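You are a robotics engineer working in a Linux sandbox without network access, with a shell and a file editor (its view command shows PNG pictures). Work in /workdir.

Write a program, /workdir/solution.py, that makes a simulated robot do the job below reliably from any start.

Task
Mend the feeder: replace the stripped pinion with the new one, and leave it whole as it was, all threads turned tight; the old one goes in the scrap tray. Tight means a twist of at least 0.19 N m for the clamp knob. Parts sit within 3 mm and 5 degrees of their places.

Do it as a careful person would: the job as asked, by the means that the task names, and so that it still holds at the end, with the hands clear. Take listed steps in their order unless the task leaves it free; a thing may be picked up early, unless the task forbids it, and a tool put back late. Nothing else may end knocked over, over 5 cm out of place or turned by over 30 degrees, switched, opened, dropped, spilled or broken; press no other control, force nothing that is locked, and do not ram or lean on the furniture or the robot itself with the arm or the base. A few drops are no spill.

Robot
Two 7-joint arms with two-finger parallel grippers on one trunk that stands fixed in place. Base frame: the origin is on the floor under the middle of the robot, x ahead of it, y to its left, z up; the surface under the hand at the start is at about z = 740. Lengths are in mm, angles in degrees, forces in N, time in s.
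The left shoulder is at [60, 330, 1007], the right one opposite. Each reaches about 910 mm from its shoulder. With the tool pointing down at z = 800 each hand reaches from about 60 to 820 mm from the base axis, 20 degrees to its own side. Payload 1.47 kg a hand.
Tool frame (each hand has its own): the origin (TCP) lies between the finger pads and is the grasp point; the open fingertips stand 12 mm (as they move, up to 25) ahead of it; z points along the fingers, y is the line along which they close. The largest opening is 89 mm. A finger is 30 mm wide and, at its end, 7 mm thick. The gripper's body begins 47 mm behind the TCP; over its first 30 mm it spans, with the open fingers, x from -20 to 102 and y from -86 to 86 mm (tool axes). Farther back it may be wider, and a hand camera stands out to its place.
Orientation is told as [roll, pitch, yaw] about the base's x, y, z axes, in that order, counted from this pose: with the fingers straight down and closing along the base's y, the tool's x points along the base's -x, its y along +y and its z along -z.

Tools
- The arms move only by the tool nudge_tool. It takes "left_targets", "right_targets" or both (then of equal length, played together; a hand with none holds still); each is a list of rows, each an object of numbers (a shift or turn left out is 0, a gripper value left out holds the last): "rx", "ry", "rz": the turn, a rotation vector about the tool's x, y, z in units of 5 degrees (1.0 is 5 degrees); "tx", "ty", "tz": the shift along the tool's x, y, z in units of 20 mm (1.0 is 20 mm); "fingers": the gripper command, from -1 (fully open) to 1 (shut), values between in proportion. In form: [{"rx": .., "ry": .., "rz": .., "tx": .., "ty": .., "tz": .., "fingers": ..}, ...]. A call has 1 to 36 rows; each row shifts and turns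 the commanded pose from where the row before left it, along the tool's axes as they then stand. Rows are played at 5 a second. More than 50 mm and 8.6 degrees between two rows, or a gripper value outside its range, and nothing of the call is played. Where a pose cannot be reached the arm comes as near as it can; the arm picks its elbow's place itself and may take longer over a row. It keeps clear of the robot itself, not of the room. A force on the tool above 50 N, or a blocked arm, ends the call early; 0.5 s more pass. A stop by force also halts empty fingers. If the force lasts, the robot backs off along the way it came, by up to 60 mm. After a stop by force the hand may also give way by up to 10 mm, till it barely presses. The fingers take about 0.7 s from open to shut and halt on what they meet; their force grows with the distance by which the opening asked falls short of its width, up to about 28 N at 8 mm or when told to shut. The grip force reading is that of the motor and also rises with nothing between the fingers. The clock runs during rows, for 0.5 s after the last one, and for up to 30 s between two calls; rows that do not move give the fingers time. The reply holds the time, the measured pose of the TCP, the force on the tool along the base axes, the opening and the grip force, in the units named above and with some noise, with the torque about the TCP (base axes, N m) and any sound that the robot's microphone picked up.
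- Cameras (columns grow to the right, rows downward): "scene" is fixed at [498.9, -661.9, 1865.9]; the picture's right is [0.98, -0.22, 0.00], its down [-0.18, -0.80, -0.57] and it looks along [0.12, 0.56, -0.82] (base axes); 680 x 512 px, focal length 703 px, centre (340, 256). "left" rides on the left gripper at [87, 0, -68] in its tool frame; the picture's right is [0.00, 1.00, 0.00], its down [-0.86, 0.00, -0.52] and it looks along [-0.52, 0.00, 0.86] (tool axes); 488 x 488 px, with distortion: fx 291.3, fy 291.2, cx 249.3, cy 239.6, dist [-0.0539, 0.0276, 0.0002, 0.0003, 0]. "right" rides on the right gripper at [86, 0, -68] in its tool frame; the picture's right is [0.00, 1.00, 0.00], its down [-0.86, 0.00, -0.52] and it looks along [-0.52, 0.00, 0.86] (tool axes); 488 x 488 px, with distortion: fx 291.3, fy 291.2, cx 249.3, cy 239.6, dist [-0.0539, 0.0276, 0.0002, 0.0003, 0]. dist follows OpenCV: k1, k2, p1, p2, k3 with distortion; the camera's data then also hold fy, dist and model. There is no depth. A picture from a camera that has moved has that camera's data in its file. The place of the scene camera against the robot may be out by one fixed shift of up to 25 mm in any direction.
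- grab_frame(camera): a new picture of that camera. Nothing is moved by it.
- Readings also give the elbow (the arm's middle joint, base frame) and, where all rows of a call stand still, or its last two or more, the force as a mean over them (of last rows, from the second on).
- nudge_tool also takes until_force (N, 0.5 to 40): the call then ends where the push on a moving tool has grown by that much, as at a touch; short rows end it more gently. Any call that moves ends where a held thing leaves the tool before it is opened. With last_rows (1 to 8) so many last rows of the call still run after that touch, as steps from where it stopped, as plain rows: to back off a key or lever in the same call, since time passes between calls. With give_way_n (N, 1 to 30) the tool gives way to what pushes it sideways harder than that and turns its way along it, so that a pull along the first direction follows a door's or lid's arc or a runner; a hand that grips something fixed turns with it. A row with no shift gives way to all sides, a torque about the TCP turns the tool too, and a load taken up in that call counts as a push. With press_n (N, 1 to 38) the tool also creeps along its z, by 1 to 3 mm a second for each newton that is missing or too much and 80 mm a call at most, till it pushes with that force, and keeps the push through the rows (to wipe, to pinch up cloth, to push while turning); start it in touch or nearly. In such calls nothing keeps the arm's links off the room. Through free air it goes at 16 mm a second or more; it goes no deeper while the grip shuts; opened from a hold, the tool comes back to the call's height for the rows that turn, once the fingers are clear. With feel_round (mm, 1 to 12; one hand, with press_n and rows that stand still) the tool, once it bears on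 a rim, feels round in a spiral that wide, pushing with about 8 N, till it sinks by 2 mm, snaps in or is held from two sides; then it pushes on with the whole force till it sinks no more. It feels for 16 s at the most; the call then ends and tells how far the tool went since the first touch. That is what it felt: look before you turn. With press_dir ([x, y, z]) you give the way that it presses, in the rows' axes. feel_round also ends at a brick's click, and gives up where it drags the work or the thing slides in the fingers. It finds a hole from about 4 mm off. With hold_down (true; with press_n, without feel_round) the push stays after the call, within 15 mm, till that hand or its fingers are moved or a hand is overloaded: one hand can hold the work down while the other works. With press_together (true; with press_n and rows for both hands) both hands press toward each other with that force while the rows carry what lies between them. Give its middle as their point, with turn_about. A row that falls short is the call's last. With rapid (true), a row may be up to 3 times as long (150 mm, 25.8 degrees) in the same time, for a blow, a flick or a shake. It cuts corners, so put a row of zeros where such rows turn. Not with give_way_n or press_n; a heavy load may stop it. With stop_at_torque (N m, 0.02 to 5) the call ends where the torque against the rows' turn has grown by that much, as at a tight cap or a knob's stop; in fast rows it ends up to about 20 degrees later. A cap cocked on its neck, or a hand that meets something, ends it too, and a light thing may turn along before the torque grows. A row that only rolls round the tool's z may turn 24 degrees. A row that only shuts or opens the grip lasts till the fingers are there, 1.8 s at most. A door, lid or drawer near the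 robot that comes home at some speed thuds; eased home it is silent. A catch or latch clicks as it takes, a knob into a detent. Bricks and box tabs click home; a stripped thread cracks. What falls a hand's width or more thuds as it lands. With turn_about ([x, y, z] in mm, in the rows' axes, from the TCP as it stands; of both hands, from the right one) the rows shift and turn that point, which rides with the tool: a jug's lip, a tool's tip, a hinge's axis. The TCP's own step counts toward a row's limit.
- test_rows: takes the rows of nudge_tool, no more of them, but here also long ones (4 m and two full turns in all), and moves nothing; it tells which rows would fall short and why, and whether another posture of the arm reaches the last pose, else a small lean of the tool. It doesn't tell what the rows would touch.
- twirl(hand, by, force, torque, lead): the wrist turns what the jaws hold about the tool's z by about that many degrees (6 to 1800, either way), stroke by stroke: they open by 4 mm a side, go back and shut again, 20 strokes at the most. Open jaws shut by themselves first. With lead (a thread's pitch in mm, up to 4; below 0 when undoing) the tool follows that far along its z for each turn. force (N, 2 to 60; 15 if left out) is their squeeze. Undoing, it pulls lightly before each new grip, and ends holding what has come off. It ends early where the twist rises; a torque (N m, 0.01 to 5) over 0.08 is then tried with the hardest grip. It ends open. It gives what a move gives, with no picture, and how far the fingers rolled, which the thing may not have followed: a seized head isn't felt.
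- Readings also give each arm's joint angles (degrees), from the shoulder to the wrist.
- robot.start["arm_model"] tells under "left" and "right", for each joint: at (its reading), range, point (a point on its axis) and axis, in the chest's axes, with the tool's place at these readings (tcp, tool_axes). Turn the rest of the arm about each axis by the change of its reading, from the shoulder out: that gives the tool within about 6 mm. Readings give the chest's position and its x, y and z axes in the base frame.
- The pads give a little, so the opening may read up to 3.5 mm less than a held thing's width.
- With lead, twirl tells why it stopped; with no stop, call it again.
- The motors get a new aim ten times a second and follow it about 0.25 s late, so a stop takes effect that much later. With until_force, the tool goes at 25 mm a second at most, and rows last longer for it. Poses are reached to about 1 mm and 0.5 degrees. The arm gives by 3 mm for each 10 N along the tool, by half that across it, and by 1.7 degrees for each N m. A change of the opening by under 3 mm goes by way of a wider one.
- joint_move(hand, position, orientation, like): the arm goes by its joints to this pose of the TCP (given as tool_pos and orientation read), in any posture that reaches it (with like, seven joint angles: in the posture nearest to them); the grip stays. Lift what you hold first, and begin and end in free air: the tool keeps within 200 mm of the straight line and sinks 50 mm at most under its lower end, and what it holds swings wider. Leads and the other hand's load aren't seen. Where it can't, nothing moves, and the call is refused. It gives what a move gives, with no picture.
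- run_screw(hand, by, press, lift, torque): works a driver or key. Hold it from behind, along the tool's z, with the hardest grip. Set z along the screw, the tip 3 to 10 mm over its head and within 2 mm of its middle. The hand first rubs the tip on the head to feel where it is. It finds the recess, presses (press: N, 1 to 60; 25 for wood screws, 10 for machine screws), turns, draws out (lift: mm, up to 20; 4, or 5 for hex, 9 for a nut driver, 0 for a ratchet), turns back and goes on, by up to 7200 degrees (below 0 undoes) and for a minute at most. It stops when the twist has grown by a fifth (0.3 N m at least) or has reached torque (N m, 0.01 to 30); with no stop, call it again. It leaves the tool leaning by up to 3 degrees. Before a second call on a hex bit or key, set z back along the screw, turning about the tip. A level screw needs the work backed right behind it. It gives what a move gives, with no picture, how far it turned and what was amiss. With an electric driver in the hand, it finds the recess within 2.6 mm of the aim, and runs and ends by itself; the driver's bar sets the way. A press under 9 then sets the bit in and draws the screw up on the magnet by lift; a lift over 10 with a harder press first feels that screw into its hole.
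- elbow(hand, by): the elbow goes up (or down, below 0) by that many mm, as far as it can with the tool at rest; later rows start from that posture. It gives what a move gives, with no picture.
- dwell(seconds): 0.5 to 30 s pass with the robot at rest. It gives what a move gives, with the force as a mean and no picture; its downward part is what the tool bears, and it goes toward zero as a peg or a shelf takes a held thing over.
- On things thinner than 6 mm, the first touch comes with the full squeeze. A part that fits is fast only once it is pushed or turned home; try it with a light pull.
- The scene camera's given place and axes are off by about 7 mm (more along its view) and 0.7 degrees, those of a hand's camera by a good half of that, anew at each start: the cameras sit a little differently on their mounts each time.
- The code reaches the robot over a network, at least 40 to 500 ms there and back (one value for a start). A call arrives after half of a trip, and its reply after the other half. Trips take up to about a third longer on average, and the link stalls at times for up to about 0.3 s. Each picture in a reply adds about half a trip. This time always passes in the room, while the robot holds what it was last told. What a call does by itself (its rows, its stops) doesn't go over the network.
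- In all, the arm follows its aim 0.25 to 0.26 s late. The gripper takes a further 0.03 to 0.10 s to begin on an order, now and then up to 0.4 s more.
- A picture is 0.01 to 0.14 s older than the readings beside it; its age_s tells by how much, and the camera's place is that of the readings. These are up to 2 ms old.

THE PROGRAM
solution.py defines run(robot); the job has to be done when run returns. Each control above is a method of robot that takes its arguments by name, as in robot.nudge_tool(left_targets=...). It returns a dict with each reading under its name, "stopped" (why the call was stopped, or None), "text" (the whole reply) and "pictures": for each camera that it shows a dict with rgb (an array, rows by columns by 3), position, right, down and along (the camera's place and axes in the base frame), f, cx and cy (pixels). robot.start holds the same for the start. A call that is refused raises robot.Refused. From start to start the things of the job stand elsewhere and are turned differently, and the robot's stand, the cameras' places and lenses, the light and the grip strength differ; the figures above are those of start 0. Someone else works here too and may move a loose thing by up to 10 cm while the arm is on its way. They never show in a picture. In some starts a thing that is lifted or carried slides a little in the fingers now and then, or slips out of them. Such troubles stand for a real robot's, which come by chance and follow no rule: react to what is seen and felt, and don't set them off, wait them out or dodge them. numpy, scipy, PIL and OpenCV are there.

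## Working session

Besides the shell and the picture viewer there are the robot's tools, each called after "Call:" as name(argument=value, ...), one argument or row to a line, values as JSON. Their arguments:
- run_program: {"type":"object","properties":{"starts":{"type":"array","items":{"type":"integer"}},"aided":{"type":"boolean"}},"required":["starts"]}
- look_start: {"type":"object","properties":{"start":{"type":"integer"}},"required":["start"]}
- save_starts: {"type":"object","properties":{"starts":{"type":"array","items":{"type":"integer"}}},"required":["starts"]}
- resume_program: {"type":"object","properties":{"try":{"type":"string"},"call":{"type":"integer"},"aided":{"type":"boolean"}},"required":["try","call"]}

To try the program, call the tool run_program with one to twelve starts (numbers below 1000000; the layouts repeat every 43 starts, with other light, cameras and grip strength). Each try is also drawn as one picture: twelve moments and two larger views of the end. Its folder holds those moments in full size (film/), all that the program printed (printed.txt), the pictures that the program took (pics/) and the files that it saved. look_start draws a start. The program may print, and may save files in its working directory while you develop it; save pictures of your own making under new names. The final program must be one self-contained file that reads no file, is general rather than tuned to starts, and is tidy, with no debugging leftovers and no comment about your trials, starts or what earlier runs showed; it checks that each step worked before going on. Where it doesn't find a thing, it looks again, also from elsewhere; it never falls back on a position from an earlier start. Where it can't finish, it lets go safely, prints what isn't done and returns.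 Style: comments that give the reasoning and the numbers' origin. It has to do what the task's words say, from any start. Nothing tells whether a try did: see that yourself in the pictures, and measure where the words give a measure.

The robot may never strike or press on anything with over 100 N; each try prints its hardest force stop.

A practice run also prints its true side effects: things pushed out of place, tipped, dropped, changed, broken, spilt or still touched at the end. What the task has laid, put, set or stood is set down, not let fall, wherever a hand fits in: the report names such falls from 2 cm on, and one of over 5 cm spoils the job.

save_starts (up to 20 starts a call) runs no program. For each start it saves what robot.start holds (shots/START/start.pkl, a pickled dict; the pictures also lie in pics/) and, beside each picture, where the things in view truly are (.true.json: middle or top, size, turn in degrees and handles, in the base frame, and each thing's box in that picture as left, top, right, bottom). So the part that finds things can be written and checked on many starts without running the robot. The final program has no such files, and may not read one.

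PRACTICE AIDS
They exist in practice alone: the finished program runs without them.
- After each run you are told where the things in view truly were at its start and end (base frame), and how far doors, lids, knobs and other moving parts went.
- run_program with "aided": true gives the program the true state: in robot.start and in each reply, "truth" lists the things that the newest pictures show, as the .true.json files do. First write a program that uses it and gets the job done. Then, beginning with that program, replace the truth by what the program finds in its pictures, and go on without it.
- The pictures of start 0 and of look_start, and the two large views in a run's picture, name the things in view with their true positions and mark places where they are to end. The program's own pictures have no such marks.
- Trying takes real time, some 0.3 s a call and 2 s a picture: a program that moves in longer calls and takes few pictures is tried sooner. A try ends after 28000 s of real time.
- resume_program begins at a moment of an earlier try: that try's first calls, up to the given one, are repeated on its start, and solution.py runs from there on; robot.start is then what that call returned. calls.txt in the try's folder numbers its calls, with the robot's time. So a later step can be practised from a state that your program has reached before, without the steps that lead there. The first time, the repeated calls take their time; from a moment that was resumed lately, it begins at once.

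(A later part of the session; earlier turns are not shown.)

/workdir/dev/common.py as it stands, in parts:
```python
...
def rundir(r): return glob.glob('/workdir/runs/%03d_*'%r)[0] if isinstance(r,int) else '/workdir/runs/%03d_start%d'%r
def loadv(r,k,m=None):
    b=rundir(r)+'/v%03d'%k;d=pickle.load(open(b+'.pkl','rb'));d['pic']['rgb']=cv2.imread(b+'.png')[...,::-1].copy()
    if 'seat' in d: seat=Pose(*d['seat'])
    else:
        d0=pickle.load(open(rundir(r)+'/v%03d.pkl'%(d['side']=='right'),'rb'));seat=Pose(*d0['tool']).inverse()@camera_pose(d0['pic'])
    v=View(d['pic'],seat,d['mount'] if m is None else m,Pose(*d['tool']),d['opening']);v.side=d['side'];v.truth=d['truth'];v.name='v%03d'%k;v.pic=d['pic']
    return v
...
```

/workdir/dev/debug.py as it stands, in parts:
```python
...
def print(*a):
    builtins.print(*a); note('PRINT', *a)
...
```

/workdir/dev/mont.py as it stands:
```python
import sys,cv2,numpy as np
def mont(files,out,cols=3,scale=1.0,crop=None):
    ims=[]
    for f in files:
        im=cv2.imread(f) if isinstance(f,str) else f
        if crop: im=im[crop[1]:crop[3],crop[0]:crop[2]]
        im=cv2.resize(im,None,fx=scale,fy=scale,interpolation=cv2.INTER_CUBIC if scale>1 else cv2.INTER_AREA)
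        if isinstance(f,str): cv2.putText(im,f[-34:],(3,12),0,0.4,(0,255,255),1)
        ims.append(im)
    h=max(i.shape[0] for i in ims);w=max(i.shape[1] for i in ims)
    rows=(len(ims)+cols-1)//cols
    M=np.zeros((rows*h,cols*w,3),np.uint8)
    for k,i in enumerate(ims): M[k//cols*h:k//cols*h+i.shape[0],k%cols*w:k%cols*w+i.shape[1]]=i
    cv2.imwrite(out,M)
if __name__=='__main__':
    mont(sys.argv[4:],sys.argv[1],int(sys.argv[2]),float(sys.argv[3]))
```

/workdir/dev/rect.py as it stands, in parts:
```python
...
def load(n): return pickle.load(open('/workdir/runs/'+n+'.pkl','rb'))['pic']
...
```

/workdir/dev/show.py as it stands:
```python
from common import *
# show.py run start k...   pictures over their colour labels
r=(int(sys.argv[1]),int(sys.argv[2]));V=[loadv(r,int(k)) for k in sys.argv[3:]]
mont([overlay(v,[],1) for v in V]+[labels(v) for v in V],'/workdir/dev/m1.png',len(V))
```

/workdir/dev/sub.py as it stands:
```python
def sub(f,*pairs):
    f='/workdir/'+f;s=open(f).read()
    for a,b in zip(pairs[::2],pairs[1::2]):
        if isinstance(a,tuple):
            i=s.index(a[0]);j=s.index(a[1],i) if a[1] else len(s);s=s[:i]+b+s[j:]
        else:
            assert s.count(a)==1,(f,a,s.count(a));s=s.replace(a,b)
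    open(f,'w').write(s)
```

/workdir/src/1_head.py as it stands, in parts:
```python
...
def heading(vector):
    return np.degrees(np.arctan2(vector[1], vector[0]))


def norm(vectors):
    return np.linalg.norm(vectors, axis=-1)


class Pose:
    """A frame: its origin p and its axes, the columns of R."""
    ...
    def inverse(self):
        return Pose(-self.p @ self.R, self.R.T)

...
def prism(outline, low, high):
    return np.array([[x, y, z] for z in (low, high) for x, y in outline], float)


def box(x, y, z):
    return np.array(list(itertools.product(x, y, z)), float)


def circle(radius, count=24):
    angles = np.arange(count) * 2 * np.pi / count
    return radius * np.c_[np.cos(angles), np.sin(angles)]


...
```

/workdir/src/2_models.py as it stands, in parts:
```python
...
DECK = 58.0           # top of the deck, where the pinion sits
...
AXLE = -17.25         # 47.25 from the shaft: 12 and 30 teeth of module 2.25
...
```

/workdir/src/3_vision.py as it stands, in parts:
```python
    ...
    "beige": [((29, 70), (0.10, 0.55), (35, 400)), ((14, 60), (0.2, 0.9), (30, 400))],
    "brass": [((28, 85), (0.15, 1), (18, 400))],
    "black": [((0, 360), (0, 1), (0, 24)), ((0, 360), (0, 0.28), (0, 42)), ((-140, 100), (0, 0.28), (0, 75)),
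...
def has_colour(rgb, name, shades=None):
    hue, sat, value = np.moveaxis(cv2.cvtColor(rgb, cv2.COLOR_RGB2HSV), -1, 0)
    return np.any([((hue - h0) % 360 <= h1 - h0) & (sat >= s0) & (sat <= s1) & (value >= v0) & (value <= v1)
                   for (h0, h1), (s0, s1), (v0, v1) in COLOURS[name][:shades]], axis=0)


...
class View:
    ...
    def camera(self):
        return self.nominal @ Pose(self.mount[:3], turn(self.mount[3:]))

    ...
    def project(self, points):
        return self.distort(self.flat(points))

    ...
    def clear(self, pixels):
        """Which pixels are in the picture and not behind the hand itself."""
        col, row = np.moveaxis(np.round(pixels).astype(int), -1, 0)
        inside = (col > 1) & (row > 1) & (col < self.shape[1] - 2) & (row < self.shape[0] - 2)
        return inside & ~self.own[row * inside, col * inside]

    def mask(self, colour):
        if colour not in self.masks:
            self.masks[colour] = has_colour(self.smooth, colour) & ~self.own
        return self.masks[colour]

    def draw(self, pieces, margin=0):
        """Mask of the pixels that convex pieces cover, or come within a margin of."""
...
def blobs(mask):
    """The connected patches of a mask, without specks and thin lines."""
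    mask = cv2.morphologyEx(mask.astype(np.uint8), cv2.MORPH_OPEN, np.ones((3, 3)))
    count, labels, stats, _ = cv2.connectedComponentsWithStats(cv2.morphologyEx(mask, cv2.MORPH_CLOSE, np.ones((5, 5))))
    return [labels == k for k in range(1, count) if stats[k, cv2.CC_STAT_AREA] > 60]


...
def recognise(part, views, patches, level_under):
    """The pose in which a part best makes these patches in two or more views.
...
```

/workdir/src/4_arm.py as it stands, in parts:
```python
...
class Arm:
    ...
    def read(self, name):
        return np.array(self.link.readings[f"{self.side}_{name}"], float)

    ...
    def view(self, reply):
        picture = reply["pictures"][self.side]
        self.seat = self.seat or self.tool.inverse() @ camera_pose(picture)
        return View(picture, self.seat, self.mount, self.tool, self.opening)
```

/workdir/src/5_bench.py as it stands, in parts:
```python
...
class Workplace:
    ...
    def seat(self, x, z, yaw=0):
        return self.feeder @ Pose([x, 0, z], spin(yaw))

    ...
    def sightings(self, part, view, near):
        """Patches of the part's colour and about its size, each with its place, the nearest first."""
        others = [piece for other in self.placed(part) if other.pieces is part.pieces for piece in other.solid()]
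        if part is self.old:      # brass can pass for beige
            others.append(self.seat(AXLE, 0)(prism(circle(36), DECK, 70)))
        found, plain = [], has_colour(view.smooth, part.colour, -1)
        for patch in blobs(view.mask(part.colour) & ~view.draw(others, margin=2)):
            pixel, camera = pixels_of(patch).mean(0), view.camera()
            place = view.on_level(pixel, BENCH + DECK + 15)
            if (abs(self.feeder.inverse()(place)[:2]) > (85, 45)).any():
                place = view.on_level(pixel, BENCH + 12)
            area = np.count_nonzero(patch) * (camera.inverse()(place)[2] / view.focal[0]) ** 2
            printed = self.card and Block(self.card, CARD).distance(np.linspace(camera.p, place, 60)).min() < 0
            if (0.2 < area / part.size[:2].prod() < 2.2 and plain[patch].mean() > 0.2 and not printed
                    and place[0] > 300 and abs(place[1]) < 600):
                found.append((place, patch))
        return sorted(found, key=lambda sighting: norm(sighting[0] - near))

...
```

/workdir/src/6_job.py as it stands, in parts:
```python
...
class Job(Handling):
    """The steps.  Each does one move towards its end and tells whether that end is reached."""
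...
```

```bash
cd /workdir && cat > dev/rec.sh <<'E'
# rec.sh run start... : the recoveries in short
r=$1; shift
for s in "$@"; do echo == $s; sed -n '/first knob off/,$p' /workdir/runs/${r}_start$s/log.txt | grep 'INJECT\|dropped\|found\|plan\|PRINT\|EVENT\|Error\|rake' | grep -v 'injected' | sed 's/  */ /g; s/\.0\([],]\)/\1/g; s/^\[\([0-9]*\) [0-9]*s\]/\1/; s/clamp \|gear \|stripped //' | cut -c1-170; done
E
sh dev/rec.sh 016 2 11 20
```

```text
== 2
68 INJECT drop knob row 3
70 dropped near [571.2 -65.8 879.5]
86 found knob true ([532, -22, 748], -179, 180) err [ 0.3 -0.2 0. ] yaw 11.0 tilt 180.0
110 plan bridge 3 left [604.94 0.31 856.26 0. -0. 0. 89.94] [430. 50. 768. 0. -0. 0. 89.94]
128 plan pinion 101 right [ 604.97 30.31 838.26 0. -0. 0. -120.06] [ 558.3 -189.86 784. 0. -0. 0. -120.06]
140 INJECT drop pinion row 6
142 dropped near [577.4 -98.7 874.9]
158 found pinion true ([740, -112, 752], -16, 107) err [-0.1 0.3 0.4] yaw -19.5 tilt 109.1
158 plan pinion 91 right [ 740.24 -108.43 773.39 9.95 -1.03 0. -95.89] [ 558.64 -186.56 779.05 9.95 -1.03 0. -95.89]
178 plan new pinion 95 left [664.67 141.58 780. 0. -0. 0. 103.15] [604.97 30.31 838.26 0. -0. 0. 119.94]
187 INJECT drop new pinion row 9
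189 dropped near [605.1 29.6 883.7]
202 found new pinion true ([778, 130, 752], -94, 107) err [0.4 0.6 0.7] yaw 20.7 tilt 108.3
202 plan new pinion 36 left [771.16 132.26 767.75 -11.85 -50.63 0. 166.83] [496.91 46.78 768.56 27.26 -6.38 0. 76.83]
230 found new pinion true ([498, 50, 753], 137, 0) err [-0.1 0.3 0. ] yaw 0.3 tilt 0.0
230 plan new pinion 74 left [497.95 50.32 780. 0. -0. 0. 107.35] [604.97 30.31 838.26 0. -0. 0. 119.94]
256 plan bridge 3 left [429.88 49.32 768. 0. -0. 0. 89.81] [604.94 0.31 856.26 0. -0. 0. 89.94]
278 plan knob 16 left [524.62 129.83 771.5 0. -0. 0. 260.3 ] [605.01 66.31 872.76 0. -0. 0. 269.94]
287 INJECT drop knob row 0
289 dropped near [538.4 118.6 809.5]
302 found knob true ([527, 128, 748], -108, 0) err [-0.4 -0.2 0. ] yaw -12.0 tilt 0.0
302 plan knob 15 left [526.63 127.78 771.5 0. -0. 0. 270. ] [605.01 66.31 872.76 0. -0. 0. 269.94]
335 plan knob 31 left [522.71 -24.21 769.21 10.81 -50.86 0. 192. ] [480.93 23.24 767.48 -26.63 8.65 0. 252. ]
366 found knob true ([478, 6, 753], -19, 90) err [ 0.3 -0.1 0.1] yaw -1.0 tilt 90.0
366 plan knob 83 left [473.25 -7.83 769.21 48.86 -17.79 0. 250. ] [429.56 52.52 766.41 -26.31 9.58 0. 250. ]
393 found knob true ([427, 43, 748], 62, 0) err [-0.3 0.5 0. ] yaw -14.0 tilt 0.0
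393 plan knob 50 left [426.66 43.45 771.5 0. -0. 0. 258. ] [604.87 -65.69 872.76 0. -0. 0. 269.94]
403 INJECT drop knob row 4
405 dropped near [507.6 -6.2 809.8]
418 found knob true ([482, 16, 752], 63, 47) err [-0.3 -0. -0.4] yaw -13.1 tilt 47.7
418 plan knob 106 left [483.41 24.23 771.61 -19.31 4.04 0. 78.17] [463.12 -48.96 767.72 27.41 -5.74 0. 78.17]
426 INJECT drop knob row 1
428 dropped near [477.6 4.8 809.9]
441 found knob true ([477, 2, 748], 68, 0) err [-0.1 0.1 0. ] yaw 10.0 tilt 0.0
441 plan knob 50 left [476.89 2.1 771.5 0. -0. 0. 258. ] [604.87 -65.69 872.76 0. -0. 0. 269.94]
486 PRINT The feeder is mended.
== 11
95 INJECT drop knob row 7
97 dropped near [549.5 110.9 816.9]
110 found knob true ([588, 100, 748], -80, 0) err [0.1 0.2 0. ] yaw -4.0 tilt 0.0
110 plan bridge 20 left [654.97 50.27 856.15 0. -0. 0. 89.99] [455. 90. 768. 0. -0. 0. 89.99]
118 INJECT drop bridge row 0
120 dropped near [635.5 53.8 884. ]
133 found bridge true ([655, 50, 836], -90, 0) err [ 0.2 0.3 -0.4] yaw 0.1 tilt 0.9
133 plan bridge 20 left [655.18 50.29 855.61 0. -0. 0. 90.09] [454.95 89.96 768.2 0.12 0. -0. 90.09]
152 plan pinion 76 left [657.71 75.53 840.38 -8.66 -5. 0. 119.99] [ 559.03 -142.02 786.22 -8.66 -5. 0. 119.99]
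170 plan new pinion 125 right [ 763.36 -96.38 783.62 -1.29 -19.96 0. -183.7 ] [ 526.78 64.88 783.62 -1.29 -19.96 0. -183.7 ]
183 INJECT drop new pinion row 6
185 dropped near [684.4 -41. 892.7]
198 found new pinion true ([694, -49, 753], -159, 0) err [0.1 0.3 0. ] yaw 0.4 tilt 0.0
198 plan new pinion 56 right [ 694.13 -48.71 780. 0. -0. 0. -248.59] [ 525. 75. 780. 0. -0. 0. -248.59]
221 plan new pinion 96 left [525.25 75.63 780. 0. -0. 0. 111.38] [654.97 80.27 838.15 0. -0. 0. 119.99]
249 plan bridge 23 left [454.89 89.95 768.2 0. -0. 0. 90.15] [655.22 50.27 856.15 0. 0.9 -0. 89.99]
253 PRINT Trying again: the bridge is no longer where it was.
265 found bridge true ([415, 179, 748], -89, 0) err [ 0.4 -0.2 0. ] yaw -0.5 tilt 0.0
265 plan bridge 20 left [415.42 178.8 768. 0. -0. 0. 90.46] [654.97 50.27 856.15 0. -0. 0. 89.99]
275 INJECT drop bridge row 14
277 dropped near [655. 49.6 902.6]
290 found bridge true ([542, 48, 748], -68, 0) err [0.1 0.3 0. ] yaw 0.1 tilt 0.0
290 plan bridge 22 left [542.14 48.3 768. 0. -0. 0. 112.1 ] [654.97 50.27 856.15 0. -0. 0. 89.99]
310 plan knob 187 left [578.68 99.21 775.5 2.61 -24.86 0. 186. ] [515.59 84.01 775.5 2.61 -24.86 0. 186. ]
320 INJECT drop knob row 1
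322 dropped near [546.7 90.9 812.3]
335 found knob true ([541, 135, 753], -168, 90) err [-0.5 -0.4 0.1] yaw -2.0 tilt 90.0
335 plan knob 88 left [537.98 149.03 769.21 -51.21 -9.03 0. 100. ] [535.44 62.48 766.41 26.31 -9.58 0. 70. ]
362 found knob true ([542, 74, 748], 106, 0) err [-0.1 0.3 0. ] yaw 2.0 tilt 0.0
362 plan knob 16 left [541.86 74.31 771.5 0. -0. 0. 258. ] [654.98 116.27 872.65 0. -0. 0. 269.99]
394 plan knob 63 left [549.05 -4.03 771.5 0. -0. 0. 259.2 ] [654.95 -15.73 872.65 0. -0. 0. 269.99]
398 PRINT Trying again: the knob is no longer where it was.
410 found knob true ([526, -20, 748], 31, 0) err [-0.1 0.1 0. ] yaw -1.0 tilt 0.0
410 plan knob 62 left [525.91 -19.95 771.5 0. -0. 0. 270. ] [654.95 -15.73 872.65 0. -0. 0. 269.99]
448 PRINT The feeder is mended.
== 20
102 plan bridge 23 right [605.05 -49.76 856.15 0. -0. 0. -89.8 ] [440. 50. 768. 0. -0. 0. -89.8]
124 plan pinion 70 right [ 604.95 -19.76 838.15 0. -0. 0. -119.8 ] [ 551.68 -272.33 784. 0. -0. 0. -119.8 ]
132 INJECT drop pinion row 1
134 dropped near [598.1 -56.3 891.1]
147 found pinion true ([527, 2, 752], 32, 107) err [-0.3 0.2 0.2] yaw -19.5 tilt 108.7
147 plan pinion 67 right [518.97 10.73 772.82 -11.1 -10.09 0. -47.75] [ 543.91 -263.78 778.68 -11.1 -10.09 0. -47.75]
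167 plan new pinion 79 right [ 509.89 -136.56 780. 0. -0. 0. -85.05] [604.95 -19.76 838.15 0. -0. 0. -59.8 ]
177 INJECT drop new pinion row 0
179 dropped near [ 521.9 -121.1 818.8]
192 found new pinion true ([509, -137, 753], -114, 0) err [0.4 0.3 0. ] yaw 0.6 tilt 0.0
192 plan new pinion 78 right [ 509.38 -136.7 780. 0. -0. 0. -83.36] [604.95 -19.76 838.15 0. -0. 0. -59.8 ]
215 plan bridge 3 right [439.98 50.28 768. 0. -0. 0. -89.55] [605.05 -49.76 856.15 0. -0. 0. -89.8 ]
243 plan knob 36 left [559.64 89.29 771.5 0. -0. 0. 259.5 ] [604.82 16.24 872.65 0. -0. 0. 270.2 ]
248 PRINT Trying again: the knob is no longer where it was.
260 found knob true ([504, 168, 748], -106, 0) err [-0.2 0.3 0. ] yaw -14.0 tilt 0.0
260 plan knob 15 left [503.83 168.34 771.5 0. -0. 0. 270. ] [604.82 16.24 872.65 0. -0. 0. 270.2 ]
298 plan knob 74 right [495.05 -64.83 771.5 0. -0. 0. -60.1 ] [ 605.29 -115.76 872.65 0. -0. 0. -59.8 ]
308 INJECT drop knob row 9
310 dropped near [ 606. -115.5 917.1]
395 EVENT right hand out of reach, approached as far as the arm can: row 28 (row 28: joint 1 at its end (1 is at the shoulder); short by 13.0 mm and 0.0 degrees)
396 EVENT right hand out of reach, approached as far as the arm can: row 1 (row 1: joint 1 at its end (1 is at the shoulder); short by 15.0 mm and 0.0 degrees)
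396 PRINT Trying again: the right arm was stopped: out of reach.
397 EVENT right hand out of reach, approached as far as the arm can: row 2 (row 2: joint 1 at its end (1 is at the shoulder); short by 4.0 mm and 0.0 degrees)
428 EVENT right hand out of reach, approached as far as the arm can: row 14 (row 14: joint 1 at its end (1 is at the shoulder); short by 2.0 mm and 3.0 degrees)
450 EVENT right hand out of reach, approached as far as the arm can: row 12 (row 12: joint 1 at its end (1 is at the shoulder); short by 5.0 mm and 0.0 degrees)
451 EVENT right hand out of reach, approached as far as the arm can: row 1 (row 1: joint 1 at its end (1 is at the shoulder); short by 21.0 mm and 1.0 degrees)
451 PRINT Trying again: the right arm was stopped: out of reach.
452 EVENT right hand out of reach, approached as far as the arm can: row 3 (row 3: joint 1 at its end (1 is at the shoulder); short by 4.0 mm and 0.0 degrees)
483 EVENT right hand out of reach, approached as far as the arm can: row 14 (row 14: joint 1 at its end (1 is at the shoulder); short by 2.0 mm and 3.0 degrees)
511 EVENT right hand out of reach, approached as far as the arm can: row 28 (row 28: joint 1 at its end (1 is at the shoulder); short by 7.0 mm and 0.0 degrees)
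512 EVENT right hand out of reach, approached as far as the arm can: row 1 (row 1: joint 1 at its end (1 is at the shoulder); short by 29.0 mm and 1.0 degrees)
512 PRINT Trying again: the right arm was stopped: out of reach.
513 EVENT right hand out of reach, approached as far as the arm can: row 3 (row 3: joint 1 at its end (1 is at the shoulder); short by 5.0 mm and 0.0 degrees)
565 EVENT right hand out of reach, approached as far as the arm can: row 12 (row 12: joint 1 at its end (1 is at the shoulder); short by 6.0 mm and 0.0 degrees)
566 EVENT right hand out of reach, approached as far as the arm can: row 1 (row 1: joint 1 at its end (1 is at the shoulder); short by 21.0 mm and 2.0 degrees)
566 PRINT Trying again: the right arm was stopped: out of reach.
567 EVENT right hand out of reach, approached as far as the arm can: row 2 (row 2: joint 1 at its end (1 is at the shoulder); short by 4.0 mm and 0.0 degrees)
601 EVENT right hand out of reach, approached as far as the arm can: row 9 (row 9: joint 1 at its end (1 is at the shoulder); short by 6.0 mm and 6.0 degrees)
602 EVENT right hand out of reach, approached as far as the arm can: row 1 (row 1: joint 1 at its end (1 is at the shoulder); short by 5.0 mm and 6.0 degrees)
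602 PRINT Trying again: the right arm was stopped: out of reach.
603 EVENT right hand out of reach, approached as far as the arm can: row 2 (row 2: joint 1 at its end (1 is at the shoulder); short by 5.0 mm and 0.0 degrees)
707 PRINT Trying again: the knob was not found.
718 EVENT left hand out of reach, approached as far as the arm can: row 25 (row 25: joint 1 at its end (1 is at the shoulder); short by 9.0 mm and 1.0 degrees)
719 EVENT left hand out of reach, approached as far as the arm can: row 1 (row 1: joint 1 at its end (1 is at the shoulder); short by 21.0 mm and 1.0 degrees)
719 PRINT Trying again: the left arm was stopped: out of reach.
720 EVENT left hand out of reach, approached as far as the arm can: row 2 (row 2: joint 1 at its end (1 is at the shoulder); short by 4.0 mm and 0.0 degrees)
722 EVENT left hand out of reach, approached as far as the arm can: row 2 (row 2: joint 1 at its end (1 is at the shoulder); short by 9.0 mm and 7.0 degrees)
723 EVENT left hand out of reach, approached as far as the arm can: row 1 (row 1: joint 1 at its end (1 is at the shoulder); short by 3.0 mm and 2.0 degrees)
723 PRINT Trying again: the left arm was stopped: out of reach.
724 EVENT left hand out of reach, approached as far as the arm can: row 2 (row 2: joint 1 at its end (1 is at the shoulder); short by 5.0 mm and 0.0 degrees)
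726 EVENT left hand out of reach, approached as far as the arm can: row 2 (row 2: joint 1 at its end (1 is at the shoulder); short by 9.0 mm and 7.0 degrees)
727 EVENT left hand out of reach, approached as far as the arm can: row 1 (row 1: joint 1 at its end (1 is at the shoulder); short by 6.0 mm and 5.0 degrees)
727 PRINT Trying again: the left arm was stopped: out of reach.
727 PRINT Stopped because the left arm was stopped: out of reach. Not done: tightening the second knob; a last look at the tray; moving the hands clear.
728 EVENT left hand out of reach, approached as far as the arm can: row 4 (row 4: joint 1 at its end (1 is at the shoulder); short by 5.0 mm and 0.0 degrees)
```

View /workdir/runs/016_start20/film.png

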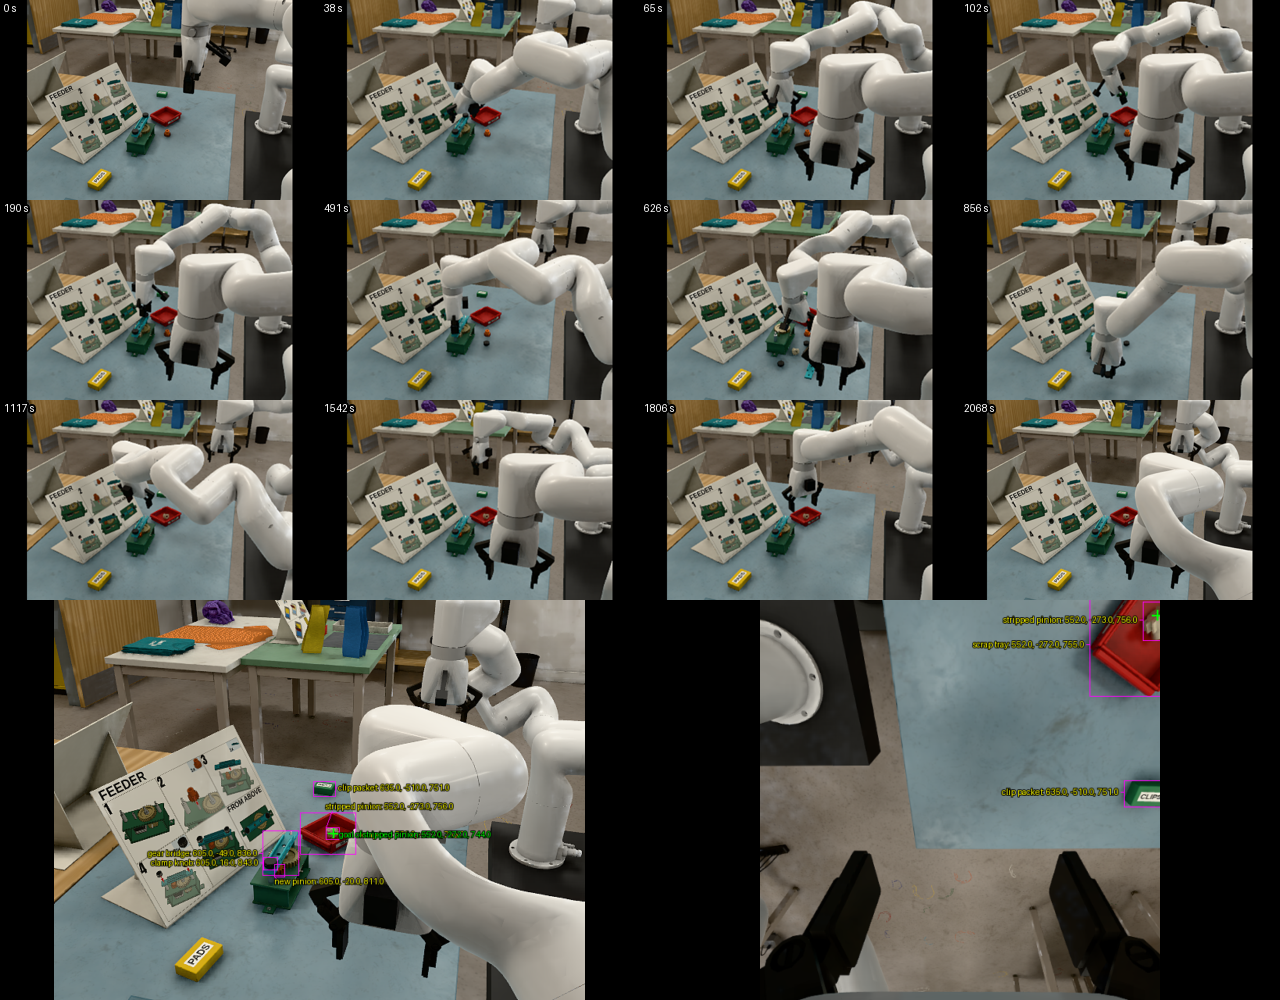

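```bash
cd /workdir && sed -n '/^30[89] /,/^316 /p' runs/016_start20/trace.txt | cut -c1-200 | head -12; grep -h 'sound' runs/016*/trace.txt | head -3 | cut -c1-300; grep -n 'pic\|INJECT' runs/016_start3/trace.txt | sed -n '/INJECT/,$p' | head -6; python3 -c "
import pickle;d=pickle.load(open('/workdir/shots/0/start.pkl','rb'))
print(d['arm_model']['left']['range'],d['arm_model']['right']['range'])"
```

```text
308 1070.2 nudge r targ=7 forc=12 n=3 [495.0,-64.6,800.5] [0.2,0.0,-60.1] [-0.3,0.0,0.0] [-0.02,0.03,0.02] 25.5 26.2 J [11, 23, 21, 119, -12, 40, -80] 
## INJECT drop clamp knob row 9
309 1073.4 nudge r targ=11 [606.1,-115.5,917.3] [0.4,0.0,-60.0] [0.2,0.1,0.5] [0.02,-0.01,0.02] 31.9 0.0 J [5, 26, 20, 93, -10, 63, -92] 
310 1074.6 nudge r targ=1 [606.0,-115.5,917.1] [0.4,-0.1,-60.0] [0.1,-0.8,0.0] [0.03,0.01,-0.01] 0.0 20.8 J [5, 26, 20, 93, -10, 63, -92] 
##    dropped near [ 606.  -115.5  917.1]
## PRINT Trying again: a part slipped out of the fingers (injected).
311 1075.8 nudge r targ=1 [606.0,-115.4,917.1] [0.4,-0.1,-60.0] [0.0,0.0,-0.4] [0.02,0.0,0.01] 12.8 0.0 J [5, 26, 20, 93, -10, 63, -92] heard: thud
312 1078.5 nudge r targ=9 forc=15 [605.0,-115.5,957.8] [0.4,0.0,-60.0] [-0.3,-0.5,0.3] [-0.01,0.0,0.02] 12.8 0.2 J [5, 24, 21, 89, -9, 69, -93] 
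313 1081.3 dwell r seco=2 [605.1,-115.7,957.6] [0.4,-0.1,-60.0] [-0.9,0.1,-0.6] [0.02,0.02,-0.01] 12.8 0.1 J [5, 24, 20, 89, -9, 69, -93] 
314 1088.2 nudge r targ=29 [631.9,-209.5,925.0] [0.3,-18.0,105.4] [0.8,-0.1,0.3] [-0.02,-0.02,-0.01] 12.8 0.1 J [10, 27, -6, 89, 22, 70, 71] 
315 1089.8 nudge r targ=1 [631.7,-209.4,924.8] [0.3,-18.0,105.1] [-0.1,0.1,0.0] [0.01,0.01,0.02] 88.8 0.1 J [10, 27, -6, 89, 22, 70, 71] 
316 1091.2 dwell r seco=0.5 [631.7,-209.4,924.7] [0.3,-18.0,105.1] [0.4,0.0,-0.8] [-0.02,-0.04,-0.03] 88.8 0.0 J [10, 27, -6, 89, 22, 70, 71] 
175:## INJECT drop stripped pinion row 3
186:147 pic left v025
189:150 pic left v026
192:153 pic left v027
195:156 pic left v028
198:159 pic left v029
[[-175.0, 175.0], [-116.0, 118.0], [-175.0, 175.0], [-3.0, 181.0], [-175.0, 175.0], [-95.0, 178.0], [-175.0, 175.0]] [[-175.0, 175.0], [-116.0, 118.0], [-175.0, 175.0], [-3.0, 181.0], [-175.0, 175.0], [-95.0, 178.0], [-175.0, 175.0]]
```

```bash
cd /workdir/dev && python3 - <<'E'
from common import *
for f in sorted(glob.glob('../runs/016_start20/v*.pkl')):
    d=pickle.load(open(f,'rb'))
    if d['n']>310:
        k=[(t['centre'],t['tilt']) for t in d['truth'] or [] if 'knob' in t['name'] and 'centre' in t and abs(t['centre'][1]-16)>3]
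        if k: print(f[-8:],d['n'],k)
E
python3 show.py 16 3 25 26 27; grep recognise ../runs/016_start3/log.txt | sed -n 3,8p | cut -c1-250
```

```text
v049.pkl 317 [([104.0, 126.0, 54.0], 0)]
v050.pkl 322 [([104.0, 126.0, 54.0], 0)]
v051.pkl 325 [([104.0, 126.0, 54.0], 0)]
v052.pkl 328 [([104.0, 126.0, 54.0], 0)]
v053.pkl 331 [([104.0, 126.0, 54.0], 0)]
v054.pkl 334 [([104.0, 126.0, 54.0], 0)]
v055.pkl 337 [([104.0, 126.0, 54.0], 0)]
v056.pkl 340 [([104.0, 126.0, 54.0], 0)]
v057.pkl 343 [([104.0, 126.0, 54.0], 0)]
v058.pkl 347 [([104.0, 126.0, 54.0], 0)]
v059.pkl 350 [([104.0, 126.0, 54.0], 0)]
v060.pkl 353 [([104.0, 126.0, 54.0], 0)]
v061.pkl 356 [([104.0, 126.0, 54.0], 0)]
v062.pkl 359 [([104.0, 126.0, 54.0], 0)]
v063.pkl 362 [([104.0, 126.0, 54.0], 0)]
v064.pkl 365 [([104.0, 126.0, 54.0], 0)]
v065.pkl 368 [([104.0, 126.0, 54.0], 0)]
v066.pkl 371 [([104.0, 126.0, 54.0], 0)]
v067.pkl 374 [([104.0, 126.0, 54.0], 0)]
v068.pkl 377 [([104.0, 126.0, 54.0], 0)]
v069.pkl 380 [([104.0, 126.0, 54.0], 0)]
v070.pkl 383 [([104.0, 126.0, 54.0], 0)]
v071.pkl 386 [([104.0, 126.0, 54.0], 0)]
v072.pkl 390 [([104.0, 126.0, 54.0], 0)]
v073.pkl 394 [([104.0, 126.0, 54.0], 0)]
v074.pkl 401 [([104.0, 126.0, 54.0], 0)]
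v075.pkl 405 [([104.0, 126.0, 54.0], 0)]
v076.pkl 408 [([104.0, 126.0, 54.0], 0)]
v077.pkl 411 [([104.0, 126.0, 54.0], 0)]
v078.pkl 414 [([104.0, 126.0, 54.0], 0)]
v079.pkl 417 [([104.0, 126.0, 54.0], 0)]
v080.pkl 420 [([104.0, 126.0, 54.0], 0)]
v081.pkl 423 [([104.0, 126.0, 54.0], 0)]
v082.pkl 427 [([104.0, 126.0, 54.0], 0)]
v083.pkl 431 [([104.0, 126.0, 54.0], 0)]
v084.pkl 434 [([104.0, 126.0, 54.0], 0)]
v085.pkl 437 [([104.0, 126.0, 54.0], 0)]
v086.pkl 440 [([104.0, 126.0, 54.0], 0)]
v087.pkl 443 [([104.0, 126.0, 54.0], 0)]
v088.pkl 446 [([104.0, 126.0, 54.0], 0)]
v089.pkl 449 [([104.0, 126.0, 54.0], 0)]
v090.pkl 456 [([104.0, 126.0, 54.0], 0)]
v091.pkl 460 [([104.0, 126.0, 54.0], 0)]
v092.pkl 463 [([104.0, 126.0, 54.0], 0)]
v093.pkl 466 [([104.0, 126.0, 54.0], 0)]
v094.pkl 469 [([104.0, 126.0, 54.0], 0)]
v095.pkl 472 [([104.0, 126.0, 54.0], 0)]
v096.pkl 475 [([104.0, 126.0, 54.0], 0)]
v097.pkl 478 [([104.0, 126.0, 54.0], 0)]
v098.pkl 482 [([104.0, 126.0, 54.0], 0)]
v099.pkl 486 [([104.0, 126.0, 54.0], 0)]
v100.pkl 489 [([104.0, 126.0, 54.0], 0)]
v101.pkl 492 [([104.0, 126.0, 54.0], 0)]
v102.pkl 495 [([104.0, 126.0, 54.0], 0)]
v103.pkl 498 [([104.0, 126.0, 54.0], 0)]
v104.pkl 501 [([104.0, 126.0, 54.0], 0)]
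v105.pkl 504 [([104.0, 126.0, 54.0], 0)]
v106.pkl 507 [([104.0, 126.0, 54.0], 0)]
v107.pkl 510 [([104.0, 126.0, 54.0], 0)]
v108.pkl 517 [([104.0, 126.0, 54.0], 0)]
v109.pkl 521 [([104.0, 126.0, 54.0], 0)]
v110.pkl 524 [([104.0, 126.0, 54.0], 0)]
v111.pkl 527 [([104.0, 126.0, 54.0], 0)]
v112.pkl 530 [([104.0, 126.0, 54.0], 0)]
v113.pkl 533 [([104.0, 126.0, 54.0], 0)]
v114.pkl 536 [([104.0, 126.0, 54.0], 0)]
v115.pkl 539 [([104.0, 126.0, 54.0], 0)]
v116.pkl 543 [([104.0, 126.0, 54.0], 0)]
v117.pkl 546 [([104.0, 126.0, 54.0], 0)]
v118.pkl 549 [([104.0, 126.0, 54.0], 0)]
v119.pkl 552 [([104.0, 126.0, 54.0], 0)]
v120.pkl 555 [([104.0, 126.0, 54.0], 0)]
v121.pkl 558 [([104.0, 126.0, 54.0], 0)]
v122.pkl 561 [([104.0, 126.0, 54.0], 0)]
v123.pkl 564 [([104.0, 126.0, 54.0], 0)]
v124.pkl 571 [([104.0, 126.0, 54.0], 0)]
v125.pkl 575 [([104.0, 126.0, 54.0], 0)]
v126.pkl 578 [([104.0, 126.0, 54.0], 0)]
v127.pkl 581 [([104.0, 126.0, 54.0], 0)]
v128.pkl 584 [([104.0, 126.0, 54.0], 0)]
v129.pkl 587 [([104.0, 126.0, 54.0], 0)]
v130.pkl 590 [([104.0, 126.0, 54.0], 0)]
v131.pkl 593 [([104.0, 126.0, 54.0], 0)]
v132.pkl 597 [([104.0, 126.0, 54.0], 0)]
v133.pkl 600 [([104.0, 126.0, 54.0], 0)]
v134.pkl 607 [([104.0, 126.0, 54.0], 0)]
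v135.pkl 611 [([104.0, 126.0, 54.0], 0)]
v136.pkl 614 [([104.0, 126.0, 54.0], 0)]
v137.pkl 617 [([104.0, 126.0, 54.0], 0)]
v138.pkl 620 [([104.0, 126.0, 54.0], 0)]
v139.pkl 623 [([104.0, 126.0, 54.0], 0)]
v140.pkl 626 [([104.0, 126.0, 54.0], 0)]
v141.pkl 629 [([104.0, 126.0, 54.0], 0)]
v142.pkl 633 [([104.0, 126.0, 54.0], 0)]
v143.pkl 636 [([104.0, 126.0, 54.0], 0)]
v144.pkl 639 [([104.0, 126.0, 54.0], 0)]
v145.pkl 642 [([104.0, 126.0, 54.0], 0)]
v146.pkl 646 [([104.0, 126.0, 54.0], 0)]
v147.pkl 649 [([104.0, 126.0, 54.0], 0)]
v148.pkl 652 [([104.0, 126.0, 54.0], 0)]
v149.pkl 655 [([104.0, 126.0, 54.0], 0)]
v150.pkl 658 [([104.0, 126.0, 54.0], 0)]
v151.pkl 661 [([104.0, 126.0, 54.0], 0)]
v152.pkl 664 [([104.0, 126.0, 54.0], 0)]
v153.pkl 667 [([104.0, 126.0, 54.0], 0)]
v154.pkl 670 [([104.0, 126.0, 54.0], 0)]
v155.pkl 673 [([104.0, 126.0, 54.0], 0)]
v156.pkl 676 [([104.0, 126.0, 54.0], 0)]
v157.pkl 679 [([104.0, 126.0, 54.0], 0)]
v158.pkl 683 [([104.0, 126.0, 54.0], 0)]
v159.pkl 686 [([104.0, 126.0, 54.0], 0)]
v160.pkl 689 [([104.0, 126.0, 54.0], 0)]
v161.pkl 692 [([104.0, 126.0, 54.0], 0)]
v162.pkl 695 [([104.0, 126.0, 54.0], 0)]
v163.pkl 698 [([104.0, 126.0, 54.0], 0)]
v164.pkl 701 [([104.0, 126.0, 54.0], 0)]
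v165.pkl 704 [([104.0, 126.0, 54.0], 0)]
v166.pkl 707 [([104.0, 126.0, 54.0], 0)]
v167.pkl 713 [([104.0, 126.0, 54.0], 0)]
v168.pkl 717 [([104.0, 126.0, 54.0], 0)]
[168 621s] recognise stripped pinion ['v029', 'v032'] [(0, 798.3, 0.24, 0.27), (90, 798.3, 0.21, 0.3), (90, 798.3, 0.22, 0.28), (112, 798.3, 0.32, 0.25), (112, 798.3, 0.22, 0.25), (180, 798.3, 0.21, 0.3)]
[168 621s] recognise stripped pinion ['v029', 'v032'] [(5, 813.0, 0.2, 0.31), (94, 806.3, 0.19, 0.34), (95, 805.9, 0.22, 0.37), (115, 812.3, 0.28, 0.33), (109, 812.9, 0.22, 0.34), (176, 803.6, 0.22, 0.33)]
[180 647s] recognise stripped pinion ['v034', 'v036'] [(0, 740.0, 0.28, 0.45), (90, 740.0, 0.3, 0.46), (90, 740.0, 0.32, 0.45), (112, 740.0, 0.27, 0.47), (112, 740.0, 0.22, 0.46), (180, 740.0, 0.2, 0.47)]
[180 647s] recognise stripped pinion ['v034', 'v036'] [(6, 742.8, 0.22, 0.47), (97, 740.6, 0.26, 0.46), (92, 739.2, 0.33, 0.44), (100, 737.9, 0.26, 0.47), (109, 744.7, 0.2, 0.45), (175, 739.5, 0.3, 0.48)]
[267 811s] recognise stripped pinion ['v062', 'v064'] [(0, 740.0, 0.03, 0.0), (90, 740.0, 0.05, 0.0), (90, 740.0, 0.03, 0.0), (112, 740.0, 0.01, 0.0), (112, 740.0, 0.02, 0.0), (180, 740.0, 0.07, 0.0)]
[267 811s] recognise stripped pinion ['v062', 'v064'] [(9, 644.7, 0.13, 0.3), (87, 639.0, 0.18, 0.32), (95, 652.1, 0.18, 0.37), (81, 645.4, 0.17, 0.3), (109, 648.7, 0.14, 0.36), (174, 629.8, 0.11, 0.29)]
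```

View /workdir/dev/m1.png

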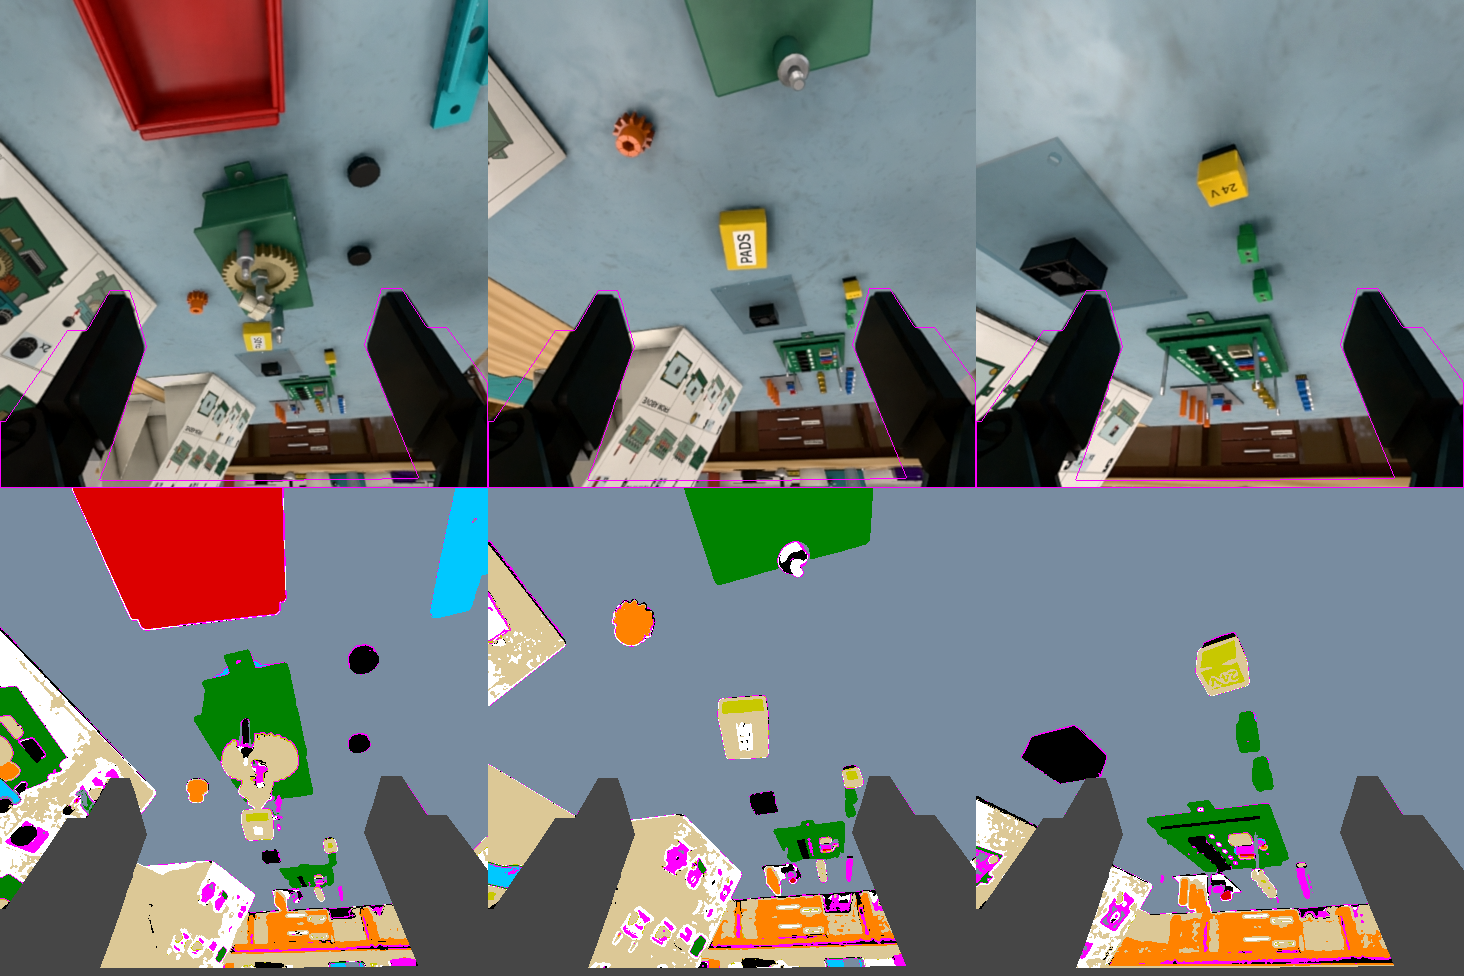

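```bash
cd /workdir/dev && python3 - <<'E'
from common import *
P=np.array([617,107,822.])
c=[]
for k in range(25,110):
    try: v=loadv((16,3),k)
    except Exception: break
    u=v.project(P)
    if v.clear(u) and (u>50).all() and (u<430).all() and v.camera().inverse()(P)[2]>20: c.append((norm(v.camera().p-P),k,v,u))
c.sort(key=lambda t:t[0]); print([(round(d),k) for d,k,_,_ in c])
out=[]
for d,k,v,u in c[:12:2][:5]:
    x0,y0=(u-50).astype(int)
    a=np.clip(v.rgb[...,::-1],0,255).astype(np.uint8)[y0:y0+100,x0:x0+100]
    h=cv2.cvtColor(v.smooth,cv2.COLOR_RGB2HSV)[y0:y0+100,x0:x0+100]
    s=cv2.applyColorMap(np.clip(h[...,1]*400,0,255).astype(np.uint8),cv2.COLORMAP_JET)
    hh=cv2.applyColorMap(np.clip((h[...,0]-25)*6,0,255).astype(np.uint8),cv2.COLORMAP_JET)
    out.append(np.vstack([cv2.resize(q,None,fx=3,fy=3,interpolation=cv2.INTER_CUBIC) for q in (a,s)]))
cv2.imwrite('m1.png',np.hstack(out))
E
```

```text
[(140, 72), (145, 97), (148, 41), (149, 32), (150, 75), (150, 78), (156, 73), (158, 79), (160, 81), (161, 30), (165, 74), (166, 31), (169, 80), (227, 46), (229, 40), (231, 90), (231, 43), (231, 87), (232, 84), (287, 50), (290, 47), (290, 25), (291, 98), (291, 71), (292, 77), (300, 28), (453, 94), (455, 37), (497, 36)]
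```

View /workdir/dev/m1.png

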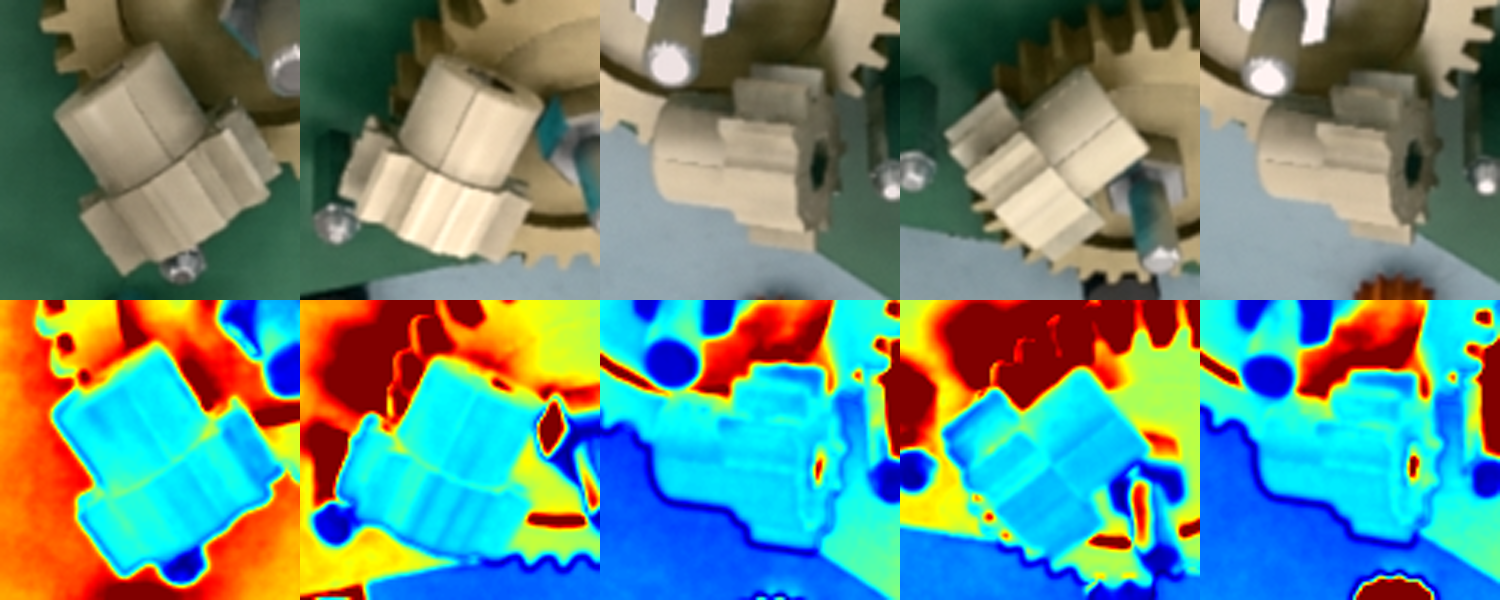

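```bash
cd /workdir && python3 - <<'E'
import sys; sys.path.insert(0,'dev')
from sub import sub
sub('src/3_vision.py',
"""    "brass": [""","""    "pale": [((25, 60), (0.12, 0.3), (50, 400))],
    "brass": [""")
sub('src/5_bench.py',
("        if part is self.old:      # brass","            pixel, camera ="),
'''        mask = view.mask(part.colour) & ~view.draw(others, margin=2)
        if part is self.old:      # only its paleness tells it from the brass wheel
            mask &= view.mask("pale") | ~view.draw([self.seat(AXLE, 0)(prism(circle(36), DECK, 70))], margin=2)
        found, plain = [], has_colour(view.smooth, part.colour, -1)
        for patch in blobs(mask):
''')
E
cd dev; cat >> common.py <<'E'
class FakeRobot:
    start=pickle.load(open('/workdir/shots/0/start.pkl','rb'))
def loadjob(r,n=None):
    fs=sorted(glob.glob(rundir(r)+'/state*.pkl'),key=lambda f:int(f.split('state')[-1][:-4]))
    f=[f for f in fs if n is None or int(f.split('state')[-1][:-4])<=n][-1]
    d=pickle.load(open(f,'rb'));job=Job(FakeRobot);up=lambda p:p and Pose(*p)
    job.feeder,job.card,job.bare,job.arm=up(d['feeder']),up(d['card']),d['bare'],job.arms[d['arm']]
    for a,(m,s) in zip(job.arms,d['arms']): a.mount[:]=m;a.seat=up(s)
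    for p,(q,s,k) in zip(job.parts,d['parts']): p.pose,p.seat,p.known=up(q),up(s),k
    return job
E
python3 - <<'E'
from common import *
import common
job=loadjob((16,3)); job.old.known=False
P=np.array([617,107,822.])
common.note=lambda *a:None
for ks in ((29,30),(30,31),(31,32),(72,73),(74,75),(78,79),(80,81),(29,30,31),(72,73,74,75)):
    V=[loadv((16,3),k) for k in ks]
    S=[job.sightings(job.old,v,P) for v in V]
    if not all(S): print(ks,'none');continue
    sc,lead,p=recognise(job.old,V,[s[0][1] for s in S],job.level_under)
    print(ks,round(sc,2),round(lead,2),p(job.old.middle)-P,round(p.tilt),round(heading(p.R[:,2])))
print([t for t in V[0].truth if 'stripped' in t['name']])
# saturation of the old pinion's hub across starts
for d in sorted(glob.glob('../runs/01[56]_*')):
    import re
    L=open(d+'/log.txt').read(); m=re.search(r'in hand v(\d+) stripped',L)
    if not m: continue
    r=(int(d.split('/')[-1][:3]),int(d.split('start')[1])); v=loadv(r,int(m[1])-1)
    t=[t for t in v.truth if 'stripped' in t['name']][0]
    mk=v.draw([box((-5,5),(-5,5),(-3,5))+t['centre']])&~v.own
    h=cv2.cvtColor(v.smooth,cv2.COLOR_RGB2HSV)[mk]
    print(r,np.percentile(h[:,0],[10,50,90]),np.percentile(h[:,1],[10,50,90]))
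E
```

```text
(29, 30) 0.81 0.24 [ 0.3  -0.14  0.88] 107 -39
(30, 31) 0.45 0.03 [-11.99  -5.39  -9.96] 112 -29
(31, 32) 0.53 0.1 [-1.47  0.68  1.15] 122 -29
(72, 73) 0.86 0.3 [ 0.15 -0.38  0.44] 108 -38
(74, 75) 0.09 0.04 [-41.63  36.2   -9.96] 112 -92
(78, 79) 0.8 0.22 [ 0.36 -0.48  0.58] 106 -39
(80, 81) 0.63 0.07 [-0.16 -1.51  1.58] 111 -35
(29, 30, 31) 0.67 0.19 [ 0.22 -0.09  0.92] 107 -40
(72, 73, 74, 75) 0.19 0.0 [-14.78  11.9   -8.48] 90 45
[{'name': 'stripped pinion', 'centre': [617.0, 107.0, 822.0], 'size': [26.0, 26.0, 26.0], 'yaw': 41.0, 'tilt': 107, 'foot_top_z': [801.0, 843.0]}]
(15, 0) [ 43.51  46.14 129.38] [0.06 0.2  0.24]
(15, 1) [38.23 42.76 60.08] [0.1  0.21 0.27]
(15, 14) [39.44 43.25 59.71] [0.13 0.25 0.31]
(15, 18) [37.51 41.14 49.8 ] [0.12 0.22 0.31]
(15, 30) [37.77 39.53 45.73] [0.12 0.25 0.31]
(15, 5) [36.92 42.89 53.71] [0.1  0.23 0.35]
(16, 11) [38.84 42.98 65.4 ] [0.12 0.24 0.32]
(16, 2) [42.94 44.37 47.09] [0.18 0.19 0.21]
(16, 20) [43.93 46.63 80.91] [0.21 0.23 0.58]
(16, 24) [38.66 43.85 49.73] [0.21 0.22 0.39]
(16, 27) [38.83 42.9  49.5 ] [0.12 0.24 0.31]
```

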